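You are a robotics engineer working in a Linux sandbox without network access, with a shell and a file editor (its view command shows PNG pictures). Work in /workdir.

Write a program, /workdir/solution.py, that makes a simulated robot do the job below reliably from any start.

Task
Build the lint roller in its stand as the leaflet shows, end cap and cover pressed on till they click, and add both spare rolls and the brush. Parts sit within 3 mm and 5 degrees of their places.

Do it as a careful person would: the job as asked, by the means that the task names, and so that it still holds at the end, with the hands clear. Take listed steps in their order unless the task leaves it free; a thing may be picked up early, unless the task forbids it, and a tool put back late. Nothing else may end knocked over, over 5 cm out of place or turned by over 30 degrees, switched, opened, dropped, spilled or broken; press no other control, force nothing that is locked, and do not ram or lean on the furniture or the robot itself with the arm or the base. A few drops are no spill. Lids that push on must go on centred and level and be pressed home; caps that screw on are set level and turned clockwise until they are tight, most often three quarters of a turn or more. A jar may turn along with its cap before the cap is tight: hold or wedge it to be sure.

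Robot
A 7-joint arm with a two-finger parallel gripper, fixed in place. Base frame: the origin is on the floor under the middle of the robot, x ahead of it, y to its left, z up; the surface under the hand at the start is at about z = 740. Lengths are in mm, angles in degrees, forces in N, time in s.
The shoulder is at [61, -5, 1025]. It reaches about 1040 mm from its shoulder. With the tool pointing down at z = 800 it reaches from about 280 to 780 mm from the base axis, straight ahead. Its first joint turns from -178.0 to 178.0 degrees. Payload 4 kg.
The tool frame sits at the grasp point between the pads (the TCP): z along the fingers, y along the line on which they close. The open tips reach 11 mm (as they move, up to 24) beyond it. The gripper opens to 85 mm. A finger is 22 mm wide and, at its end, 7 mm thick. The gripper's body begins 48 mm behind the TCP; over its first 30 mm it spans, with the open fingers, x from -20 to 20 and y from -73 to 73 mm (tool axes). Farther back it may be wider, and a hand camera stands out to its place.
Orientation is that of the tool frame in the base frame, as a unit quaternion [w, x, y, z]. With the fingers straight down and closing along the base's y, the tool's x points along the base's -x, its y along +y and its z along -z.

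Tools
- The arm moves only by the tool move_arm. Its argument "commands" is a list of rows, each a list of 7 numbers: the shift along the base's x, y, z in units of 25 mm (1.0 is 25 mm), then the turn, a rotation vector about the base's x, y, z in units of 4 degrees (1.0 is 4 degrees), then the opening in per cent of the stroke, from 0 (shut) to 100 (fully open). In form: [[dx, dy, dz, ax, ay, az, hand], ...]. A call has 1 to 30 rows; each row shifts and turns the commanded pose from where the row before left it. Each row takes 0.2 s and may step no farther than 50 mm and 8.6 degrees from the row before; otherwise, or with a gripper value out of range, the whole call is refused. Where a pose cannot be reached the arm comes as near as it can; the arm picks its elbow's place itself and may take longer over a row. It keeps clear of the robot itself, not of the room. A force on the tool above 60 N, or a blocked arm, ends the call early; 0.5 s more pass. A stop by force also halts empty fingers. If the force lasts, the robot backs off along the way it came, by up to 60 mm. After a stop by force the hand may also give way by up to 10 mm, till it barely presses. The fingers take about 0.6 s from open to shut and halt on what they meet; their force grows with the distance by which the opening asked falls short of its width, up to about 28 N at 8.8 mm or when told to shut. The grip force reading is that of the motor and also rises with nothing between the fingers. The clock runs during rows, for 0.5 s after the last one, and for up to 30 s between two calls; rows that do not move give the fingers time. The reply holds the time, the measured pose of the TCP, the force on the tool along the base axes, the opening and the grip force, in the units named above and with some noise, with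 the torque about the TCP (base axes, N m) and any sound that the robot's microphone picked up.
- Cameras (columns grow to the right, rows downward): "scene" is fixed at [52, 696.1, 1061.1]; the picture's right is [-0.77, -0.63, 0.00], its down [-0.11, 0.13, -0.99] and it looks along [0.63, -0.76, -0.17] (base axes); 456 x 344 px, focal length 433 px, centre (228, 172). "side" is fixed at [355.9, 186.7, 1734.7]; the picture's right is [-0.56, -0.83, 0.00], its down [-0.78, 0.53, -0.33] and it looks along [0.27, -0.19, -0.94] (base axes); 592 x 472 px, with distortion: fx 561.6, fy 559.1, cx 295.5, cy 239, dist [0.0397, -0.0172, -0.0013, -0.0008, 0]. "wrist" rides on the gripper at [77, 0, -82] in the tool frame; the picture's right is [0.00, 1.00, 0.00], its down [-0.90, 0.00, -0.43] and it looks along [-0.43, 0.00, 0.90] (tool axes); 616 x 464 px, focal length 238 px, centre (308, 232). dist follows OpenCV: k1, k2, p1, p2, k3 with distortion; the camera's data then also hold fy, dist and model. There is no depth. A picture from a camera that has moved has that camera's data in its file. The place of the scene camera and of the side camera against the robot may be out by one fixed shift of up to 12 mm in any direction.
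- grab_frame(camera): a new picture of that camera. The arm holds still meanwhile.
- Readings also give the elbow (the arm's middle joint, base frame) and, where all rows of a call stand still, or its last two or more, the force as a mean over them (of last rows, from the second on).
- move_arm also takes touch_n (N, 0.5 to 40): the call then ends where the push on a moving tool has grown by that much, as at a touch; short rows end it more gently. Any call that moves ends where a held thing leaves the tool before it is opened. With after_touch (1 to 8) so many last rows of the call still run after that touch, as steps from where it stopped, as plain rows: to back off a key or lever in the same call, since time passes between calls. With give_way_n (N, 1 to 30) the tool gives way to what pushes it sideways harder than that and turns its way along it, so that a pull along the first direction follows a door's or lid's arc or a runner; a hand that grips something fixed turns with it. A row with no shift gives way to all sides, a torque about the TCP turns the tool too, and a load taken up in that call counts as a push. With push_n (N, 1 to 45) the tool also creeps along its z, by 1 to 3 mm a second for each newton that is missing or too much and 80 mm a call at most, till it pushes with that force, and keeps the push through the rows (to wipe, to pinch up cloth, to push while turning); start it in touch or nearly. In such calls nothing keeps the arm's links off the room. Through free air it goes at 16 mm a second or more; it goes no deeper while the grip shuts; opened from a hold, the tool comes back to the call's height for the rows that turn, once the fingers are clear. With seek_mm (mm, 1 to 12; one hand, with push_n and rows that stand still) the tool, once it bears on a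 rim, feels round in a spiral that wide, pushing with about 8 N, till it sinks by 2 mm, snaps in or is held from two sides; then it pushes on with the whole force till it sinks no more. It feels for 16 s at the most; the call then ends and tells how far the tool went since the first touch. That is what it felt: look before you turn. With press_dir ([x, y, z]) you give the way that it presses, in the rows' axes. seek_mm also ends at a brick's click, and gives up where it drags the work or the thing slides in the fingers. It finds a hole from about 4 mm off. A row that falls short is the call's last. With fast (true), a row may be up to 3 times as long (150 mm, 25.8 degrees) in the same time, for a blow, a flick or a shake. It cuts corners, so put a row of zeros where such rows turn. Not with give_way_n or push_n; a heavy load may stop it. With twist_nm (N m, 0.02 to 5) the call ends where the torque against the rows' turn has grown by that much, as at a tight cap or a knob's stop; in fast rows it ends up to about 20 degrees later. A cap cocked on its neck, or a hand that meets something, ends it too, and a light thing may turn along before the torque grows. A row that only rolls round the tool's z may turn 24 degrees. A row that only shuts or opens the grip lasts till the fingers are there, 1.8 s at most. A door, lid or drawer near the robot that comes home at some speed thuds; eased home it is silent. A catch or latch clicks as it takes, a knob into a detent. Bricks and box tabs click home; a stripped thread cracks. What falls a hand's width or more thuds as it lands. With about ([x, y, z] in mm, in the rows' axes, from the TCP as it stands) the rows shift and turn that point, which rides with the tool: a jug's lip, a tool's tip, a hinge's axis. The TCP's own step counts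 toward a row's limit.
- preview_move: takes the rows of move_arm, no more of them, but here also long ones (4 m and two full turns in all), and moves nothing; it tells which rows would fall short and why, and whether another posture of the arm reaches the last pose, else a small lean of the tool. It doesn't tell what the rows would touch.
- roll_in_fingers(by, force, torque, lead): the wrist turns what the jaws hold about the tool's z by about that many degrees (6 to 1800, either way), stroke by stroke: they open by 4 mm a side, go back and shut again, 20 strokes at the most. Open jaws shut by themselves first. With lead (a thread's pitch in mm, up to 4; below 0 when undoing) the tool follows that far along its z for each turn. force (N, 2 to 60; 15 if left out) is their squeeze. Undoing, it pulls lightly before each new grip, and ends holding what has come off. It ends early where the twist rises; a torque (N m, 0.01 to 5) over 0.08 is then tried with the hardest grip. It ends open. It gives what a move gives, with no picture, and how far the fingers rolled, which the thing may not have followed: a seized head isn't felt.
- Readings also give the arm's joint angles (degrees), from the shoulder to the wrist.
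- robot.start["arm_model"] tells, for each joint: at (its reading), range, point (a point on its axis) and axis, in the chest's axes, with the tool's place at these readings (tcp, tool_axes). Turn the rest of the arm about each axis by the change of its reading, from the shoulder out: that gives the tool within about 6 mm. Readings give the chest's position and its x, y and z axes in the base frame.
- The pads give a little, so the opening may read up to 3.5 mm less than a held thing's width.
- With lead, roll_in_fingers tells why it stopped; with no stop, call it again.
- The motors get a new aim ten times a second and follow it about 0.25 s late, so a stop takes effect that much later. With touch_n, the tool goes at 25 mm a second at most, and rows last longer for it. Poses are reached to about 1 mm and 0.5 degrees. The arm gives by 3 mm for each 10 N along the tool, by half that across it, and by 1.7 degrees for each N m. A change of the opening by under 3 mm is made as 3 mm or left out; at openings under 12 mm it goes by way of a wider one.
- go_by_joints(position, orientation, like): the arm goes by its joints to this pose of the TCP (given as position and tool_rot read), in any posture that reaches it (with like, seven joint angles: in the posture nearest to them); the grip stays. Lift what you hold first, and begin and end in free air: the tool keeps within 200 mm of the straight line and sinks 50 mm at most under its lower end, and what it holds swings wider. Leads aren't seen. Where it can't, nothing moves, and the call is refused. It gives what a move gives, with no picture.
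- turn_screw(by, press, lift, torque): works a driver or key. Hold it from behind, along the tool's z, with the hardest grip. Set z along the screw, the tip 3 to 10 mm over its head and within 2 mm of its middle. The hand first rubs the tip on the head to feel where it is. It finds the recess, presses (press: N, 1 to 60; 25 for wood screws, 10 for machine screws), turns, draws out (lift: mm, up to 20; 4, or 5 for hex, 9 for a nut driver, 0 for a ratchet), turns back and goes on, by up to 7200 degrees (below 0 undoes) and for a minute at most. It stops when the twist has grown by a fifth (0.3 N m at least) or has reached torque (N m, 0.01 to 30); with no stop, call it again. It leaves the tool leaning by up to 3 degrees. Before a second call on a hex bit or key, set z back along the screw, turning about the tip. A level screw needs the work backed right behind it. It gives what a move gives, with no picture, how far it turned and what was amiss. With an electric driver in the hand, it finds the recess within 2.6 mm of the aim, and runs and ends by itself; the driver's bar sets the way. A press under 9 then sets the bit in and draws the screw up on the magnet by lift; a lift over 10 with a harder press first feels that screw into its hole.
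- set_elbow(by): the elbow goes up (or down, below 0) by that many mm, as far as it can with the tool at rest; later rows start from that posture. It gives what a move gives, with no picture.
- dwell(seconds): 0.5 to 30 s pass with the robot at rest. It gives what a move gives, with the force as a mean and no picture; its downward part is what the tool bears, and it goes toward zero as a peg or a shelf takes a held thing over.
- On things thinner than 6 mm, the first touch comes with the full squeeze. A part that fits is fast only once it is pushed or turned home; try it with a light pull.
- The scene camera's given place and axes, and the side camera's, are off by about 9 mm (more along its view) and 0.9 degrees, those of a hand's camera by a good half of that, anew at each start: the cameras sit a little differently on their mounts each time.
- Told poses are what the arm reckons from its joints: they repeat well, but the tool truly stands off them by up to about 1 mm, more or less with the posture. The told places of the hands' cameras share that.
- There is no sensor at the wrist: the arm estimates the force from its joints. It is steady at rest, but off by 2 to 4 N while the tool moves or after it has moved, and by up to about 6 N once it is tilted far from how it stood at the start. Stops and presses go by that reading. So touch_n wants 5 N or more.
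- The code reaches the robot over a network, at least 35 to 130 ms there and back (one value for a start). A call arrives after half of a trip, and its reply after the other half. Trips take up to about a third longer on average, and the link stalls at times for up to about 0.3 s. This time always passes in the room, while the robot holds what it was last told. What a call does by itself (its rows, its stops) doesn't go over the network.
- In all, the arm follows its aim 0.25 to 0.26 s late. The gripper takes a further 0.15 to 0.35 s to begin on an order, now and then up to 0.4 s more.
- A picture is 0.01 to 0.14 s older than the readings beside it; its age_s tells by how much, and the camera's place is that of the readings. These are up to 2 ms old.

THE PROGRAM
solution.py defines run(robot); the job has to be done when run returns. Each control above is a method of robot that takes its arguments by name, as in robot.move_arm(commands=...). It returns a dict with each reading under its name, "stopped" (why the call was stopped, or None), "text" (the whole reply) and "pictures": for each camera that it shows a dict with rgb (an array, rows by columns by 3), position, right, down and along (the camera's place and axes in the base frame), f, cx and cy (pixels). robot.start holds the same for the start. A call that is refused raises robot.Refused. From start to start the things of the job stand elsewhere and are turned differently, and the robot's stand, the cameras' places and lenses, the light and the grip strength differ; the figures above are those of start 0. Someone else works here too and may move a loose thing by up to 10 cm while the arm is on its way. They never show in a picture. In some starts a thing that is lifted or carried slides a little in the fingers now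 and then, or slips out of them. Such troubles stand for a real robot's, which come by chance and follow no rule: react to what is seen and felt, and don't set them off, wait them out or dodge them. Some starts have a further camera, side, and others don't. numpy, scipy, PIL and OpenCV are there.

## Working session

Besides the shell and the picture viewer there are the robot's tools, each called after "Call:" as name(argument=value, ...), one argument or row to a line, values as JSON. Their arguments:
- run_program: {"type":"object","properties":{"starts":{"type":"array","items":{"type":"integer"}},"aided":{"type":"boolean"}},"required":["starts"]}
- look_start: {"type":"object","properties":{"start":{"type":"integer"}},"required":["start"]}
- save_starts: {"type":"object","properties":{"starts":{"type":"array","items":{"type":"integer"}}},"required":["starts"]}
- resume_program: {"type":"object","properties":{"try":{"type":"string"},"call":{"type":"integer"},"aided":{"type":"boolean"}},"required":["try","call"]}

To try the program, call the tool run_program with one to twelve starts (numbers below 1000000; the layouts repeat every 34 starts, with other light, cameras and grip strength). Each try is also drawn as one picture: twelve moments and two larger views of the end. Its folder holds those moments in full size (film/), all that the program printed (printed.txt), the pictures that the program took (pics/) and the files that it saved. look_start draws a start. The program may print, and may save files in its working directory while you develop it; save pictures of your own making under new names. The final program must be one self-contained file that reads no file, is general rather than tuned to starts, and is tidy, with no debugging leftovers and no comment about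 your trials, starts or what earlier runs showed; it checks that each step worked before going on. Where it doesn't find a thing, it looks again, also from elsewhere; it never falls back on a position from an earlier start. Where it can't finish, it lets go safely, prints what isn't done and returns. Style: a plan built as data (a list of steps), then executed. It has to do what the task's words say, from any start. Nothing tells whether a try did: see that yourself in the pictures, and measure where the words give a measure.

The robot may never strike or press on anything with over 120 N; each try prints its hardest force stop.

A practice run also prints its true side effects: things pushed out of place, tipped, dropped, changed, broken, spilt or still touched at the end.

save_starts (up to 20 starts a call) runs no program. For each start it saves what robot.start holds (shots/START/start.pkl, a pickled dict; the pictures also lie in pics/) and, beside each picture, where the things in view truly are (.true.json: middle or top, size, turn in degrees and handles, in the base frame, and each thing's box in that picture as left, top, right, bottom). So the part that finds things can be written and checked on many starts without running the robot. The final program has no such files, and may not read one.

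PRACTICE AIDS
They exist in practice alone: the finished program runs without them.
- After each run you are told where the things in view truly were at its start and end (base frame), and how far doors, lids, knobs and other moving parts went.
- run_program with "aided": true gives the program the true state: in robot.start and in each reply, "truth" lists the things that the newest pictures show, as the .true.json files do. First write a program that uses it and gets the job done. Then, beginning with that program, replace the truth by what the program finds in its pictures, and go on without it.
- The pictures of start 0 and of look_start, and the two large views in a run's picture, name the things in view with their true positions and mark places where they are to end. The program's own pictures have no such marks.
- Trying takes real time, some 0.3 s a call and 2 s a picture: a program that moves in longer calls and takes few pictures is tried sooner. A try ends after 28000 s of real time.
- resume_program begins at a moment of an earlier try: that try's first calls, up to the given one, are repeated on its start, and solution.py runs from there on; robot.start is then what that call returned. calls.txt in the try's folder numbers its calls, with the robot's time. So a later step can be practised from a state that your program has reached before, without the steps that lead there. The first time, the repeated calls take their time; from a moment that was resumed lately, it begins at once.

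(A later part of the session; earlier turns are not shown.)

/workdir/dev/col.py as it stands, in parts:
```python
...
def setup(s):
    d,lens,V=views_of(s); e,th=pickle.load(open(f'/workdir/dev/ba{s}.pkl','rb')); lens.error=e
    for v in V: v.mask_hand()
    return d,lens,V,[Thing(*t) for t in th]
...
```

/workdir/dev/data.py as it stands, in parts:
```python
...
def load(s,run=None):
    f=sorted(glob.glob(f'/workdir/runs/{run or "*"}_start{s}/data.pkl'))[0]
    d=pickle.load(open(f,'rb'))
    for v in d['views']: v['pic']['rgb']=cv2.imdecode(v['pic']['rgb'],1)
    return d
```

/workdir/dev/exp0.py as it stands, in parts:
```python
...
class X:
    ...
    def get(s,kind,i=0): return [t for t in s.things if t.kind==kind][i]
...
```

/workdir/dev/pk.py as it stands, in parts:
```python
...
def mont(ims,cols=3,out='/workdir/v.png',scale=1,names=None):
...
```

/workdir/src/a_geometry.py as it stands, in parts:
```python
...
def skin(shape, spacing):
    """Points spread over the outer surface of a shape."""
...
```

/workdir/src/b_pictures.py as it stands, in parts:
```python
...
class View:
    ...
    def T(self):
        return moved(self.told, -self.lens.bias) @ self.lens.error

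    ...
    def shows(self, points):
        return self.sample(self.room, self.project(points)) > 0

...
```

View /workdir/v.png

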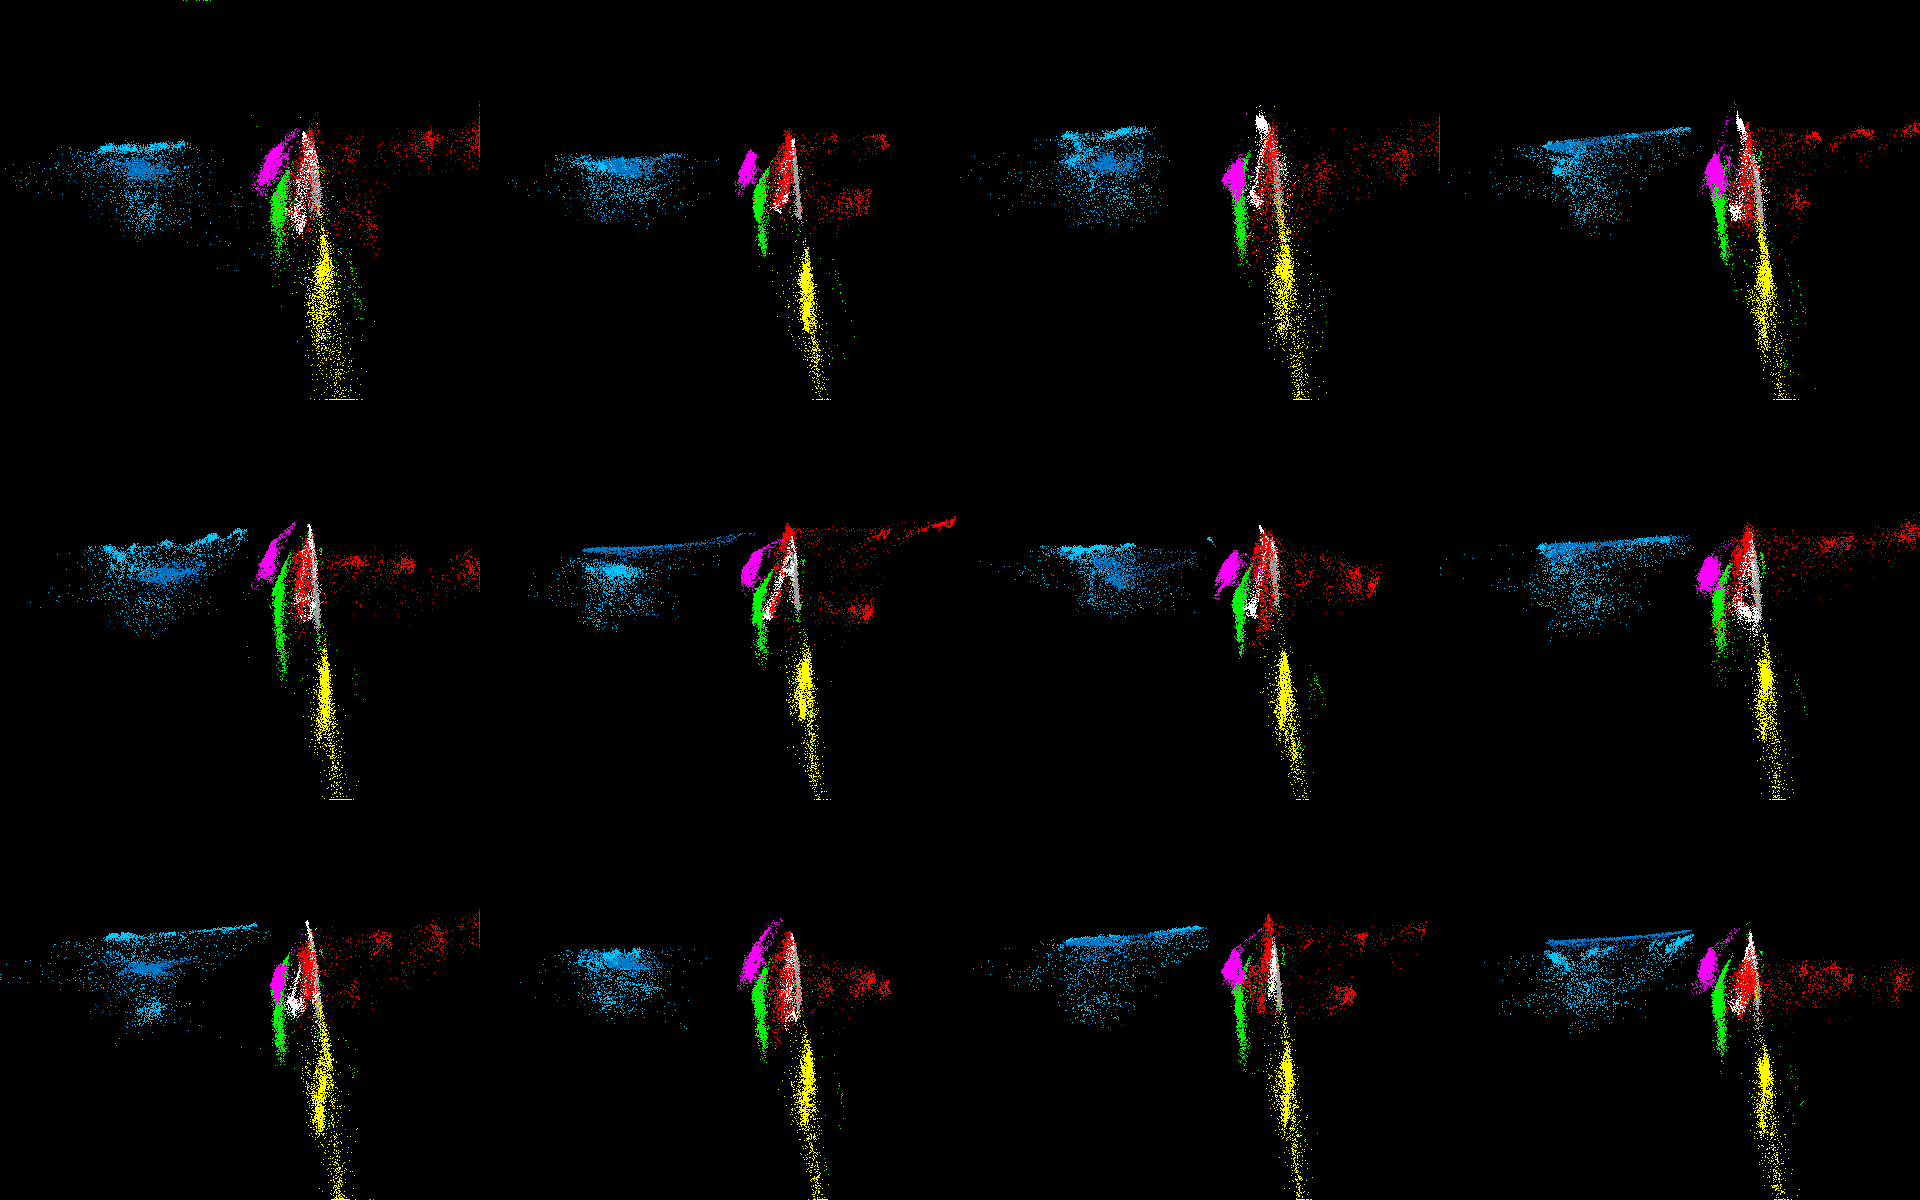

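```bash
cd /workdir/dev && cat > cls.py <<'EOF'
from col import *
def ramp(x,a,b): return np.clip((x-a)/(b-a),0,1)
def tones(rgb):
    L=np.log(cv2.GaussianBlur(rgb.astype(np.float32),(0,0),1.0)+6)
    return np.dstack([L[...,0]-L[...,1],L[...,2]-L[...,1],L[...,1]])
def ref(V):
    F=np.vstack([tones(v.rgb)[v.room>0][::7] for v in V]); F=F[(F[:,2]>3.7)&(F[:,0]<-.02)&(F[:,0]>-.35)&(F[:,1]<-.05)&(F[:,1]>-.45)]
    m=np.median(F,0); return m
ims=[]
for s in map(int,sys.argv[1:]):
    d,lens,V,th=setup(s); r=ref(V[:10]); print(s,r)
    c=[t for t in th if t.kind=='cover'][0]
    Vs=sorted([v for v in V[:10] if v.shows(skin(c.shape,20)@c.T[:3,:3].T+c.T[:3,3]).all()],key=lambda v:np.linalg.norm(v.eye-c.middle))[:2]
    for v in Vs:
        F=tones(v.rgb)-r; u,b,l=F[...,0],F[...,1],F[...,2]
        f=(b-1.5*u)*(abs(u+.03)<.12)
        ims+=[v.rgb,np.dstack([ramp(f,-.1,.25)*255]*3)]
mont(ims,4,scale=.75)
EOF
python3 cls.py 2 3 8 10
```

```text
2 [-0.08 -0.29  4.32]
3 [-0.09 -0.28  4.56]
8 [-0.15 -0.19  4.45]
10 [-0.18 -0.2   4.34]
```

View /workdir/v.png

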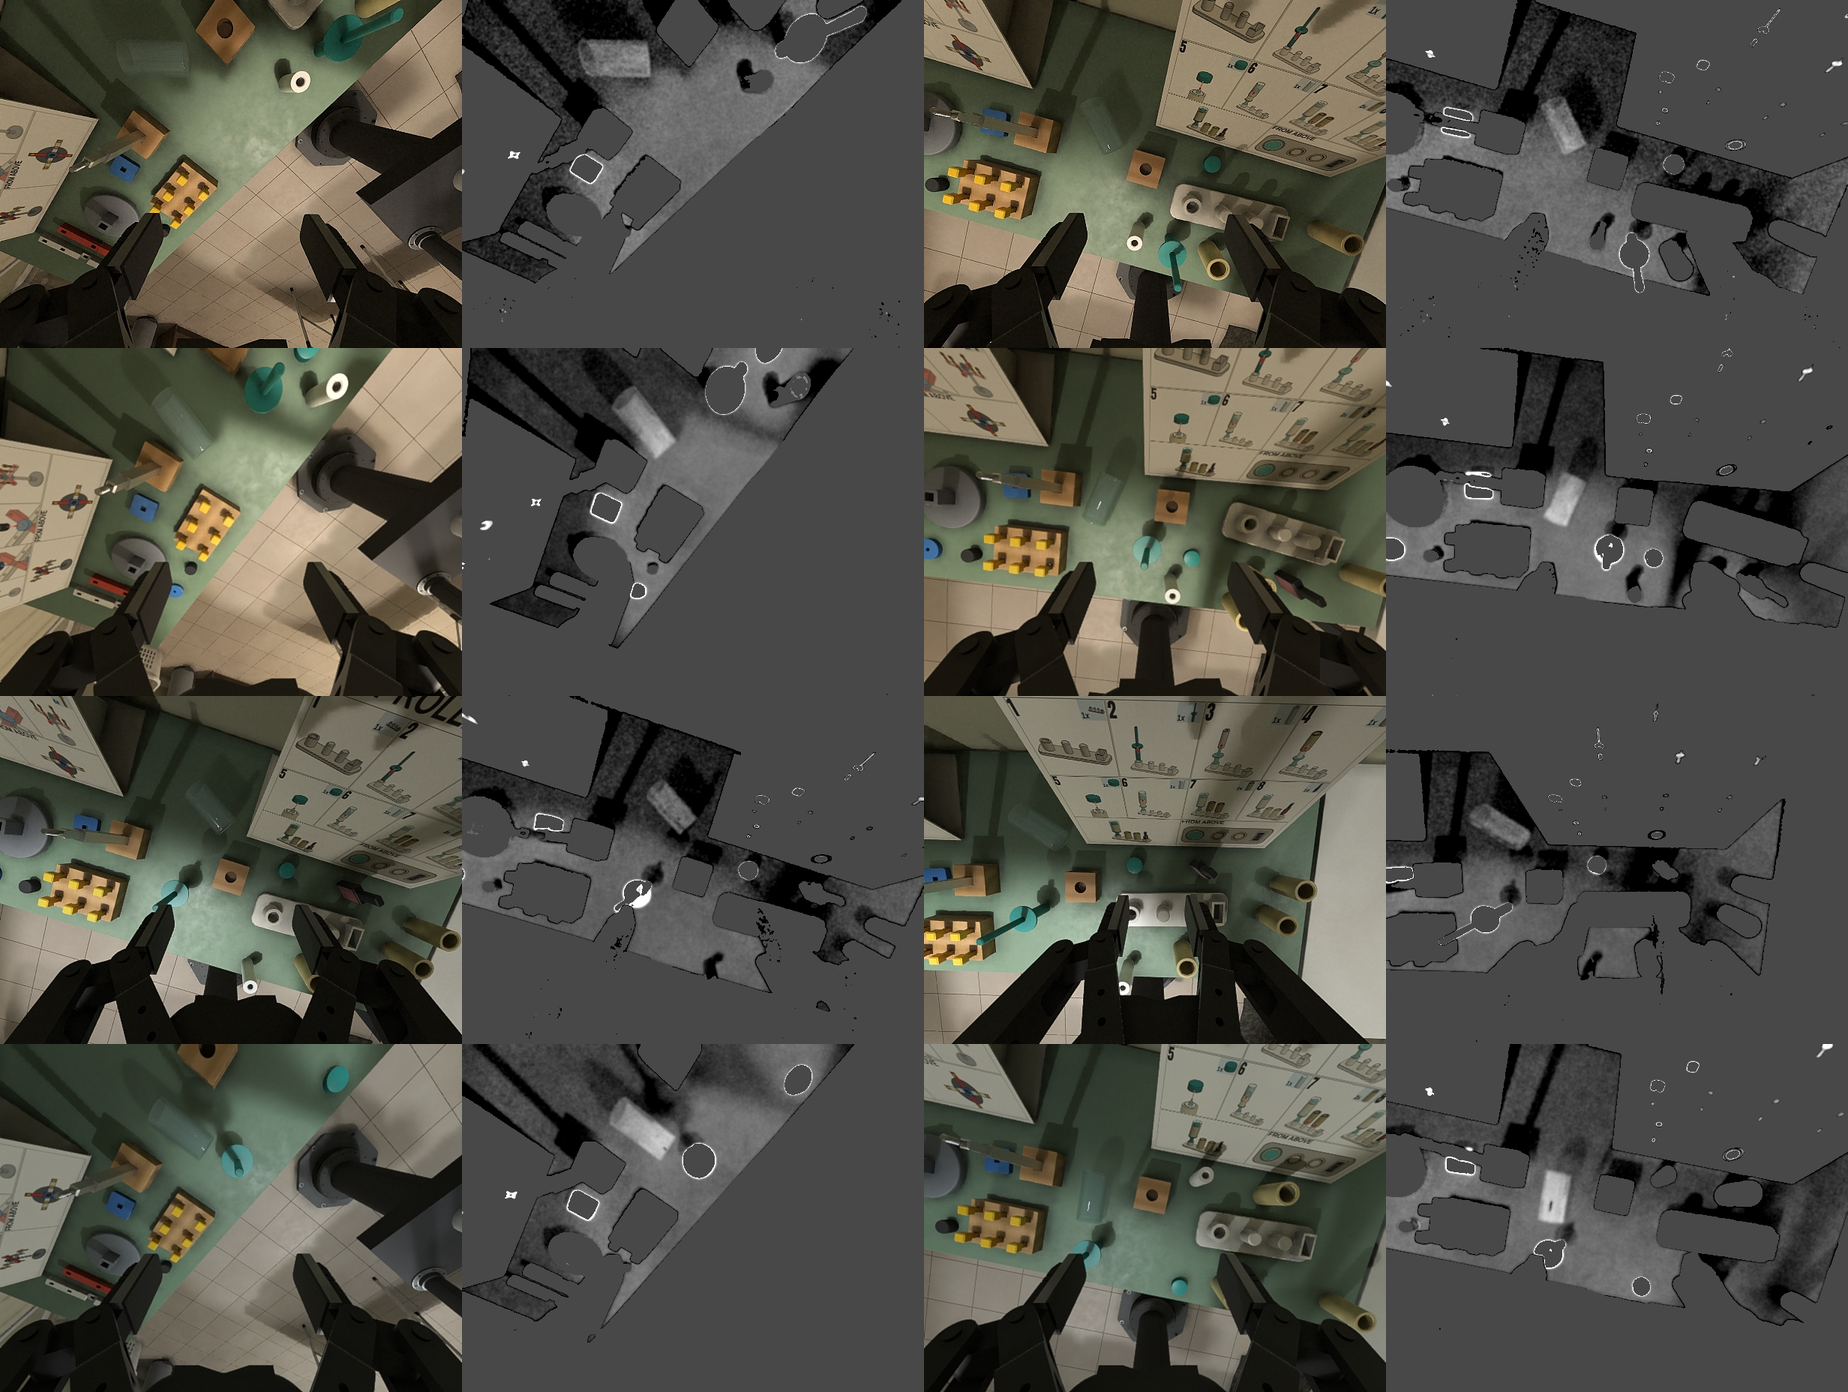

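```bash
cd /workdir && python3 - <<'EOF'
import pickle,json,glob,numpy as np
for s in range(0,40,3):
    st=pickle.load(open(f'shots/{s}/start.pkl','rb')); print(s,st['chest position'],st['arm_model']['point'][1],st['arm_model']['range'][1],st['pictures']['wrist']['f'],st['pictures']['wrist']['rgb'].shape,'dist' in st['pictures']['wrist'])
L=set()
for f in glob.glob('shots/*/pics/*.true.json')+glob.glob('shots/*/*.true.json'):
    j=json.load(open(f)); j=j if isinstance(j,list) else j.get('things',j)
    for t in j:
        if 'leaflet' in t['name']: L.add((t['name'],tuple(t['size']),t.get('tilt'),t['centre'][2]))
print(L)
EOF
```

```text
0 [-0.2, -0.1, 1024.7] [61.1, -5.3, 0.0] [-126.0, 126.0] 237.5 (464, 616, 3) False
3 [-0.1, 0.2, 1025.0] [58.1, -5.0, 0.0] [-126.0, 126.0] 237.5 (464, 616, 3) False
6 [-0.1, -0.2, 1025.0] [64.7, 2.6, 0.0] [-126.0, 126.0] 237.5 (464, 616, 3) False
9 [0.0, 0.1, 1024.8] [57.1, -4.5, 0.0] [-126.0, 126.0] 237.5 (464, 616, 3) False
12 [0.1, 0.2, 1024.8] [64.2, 3.3, 0.0] [-126.0, 126.0] 237.5 (464, 616, 3) False
15 [0.0, -0.1, 1024.9] [56.9, -4.4, 0.0] [-126.0, 126.0] 237.5 (464, 616, 3) False
18 [-0.0, 0.0, 1024.8] [56.8, -4.3, 0.0] [-126.0, 126.0] 237.5 (464, 616, 3) False
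21 [0.0, -0.2, 1024.9] [58.4, -5.1, 0.0] [-126.0, 126.0] 237.5 (464, 616, 3) False
24 [-0.1, -0.1, 1024.9] [56.0, -3.5, 0.0] [-126.0, 126.0] 237.5 (464, 616, 3) False
27 [0.1, 0.2, 1024.8] [61.7, -5.1, 0.0] [-126.0, 126.0] 237.5 (464, 616, 3) False
30 [-0.0, 0.2, 1024.9] [57.7, -4.8, 0.0] [-126.0, 126.0] 237.5 (464, 616, 3) False
33 [-0.1, 0.0, 1025.0] [58.0, -5.0, 0.0] [-126.0, 126.0] 237.5 (464, 616, 3) False
36 [-0.1, 0.1, 1024.7] [56.7, -4.3, 0.0] [-126.0, 126.0] 237.5 (464, 616, 3) False
39 [-0.0, -0.2, 1024.8] [60.1, -5.4, 0.0] [-126.0, 126.0] 237.5 (464, 616, 3) False
{('leaflet', (420.0, 193.0, 265.0), 0, 873.0)}
```

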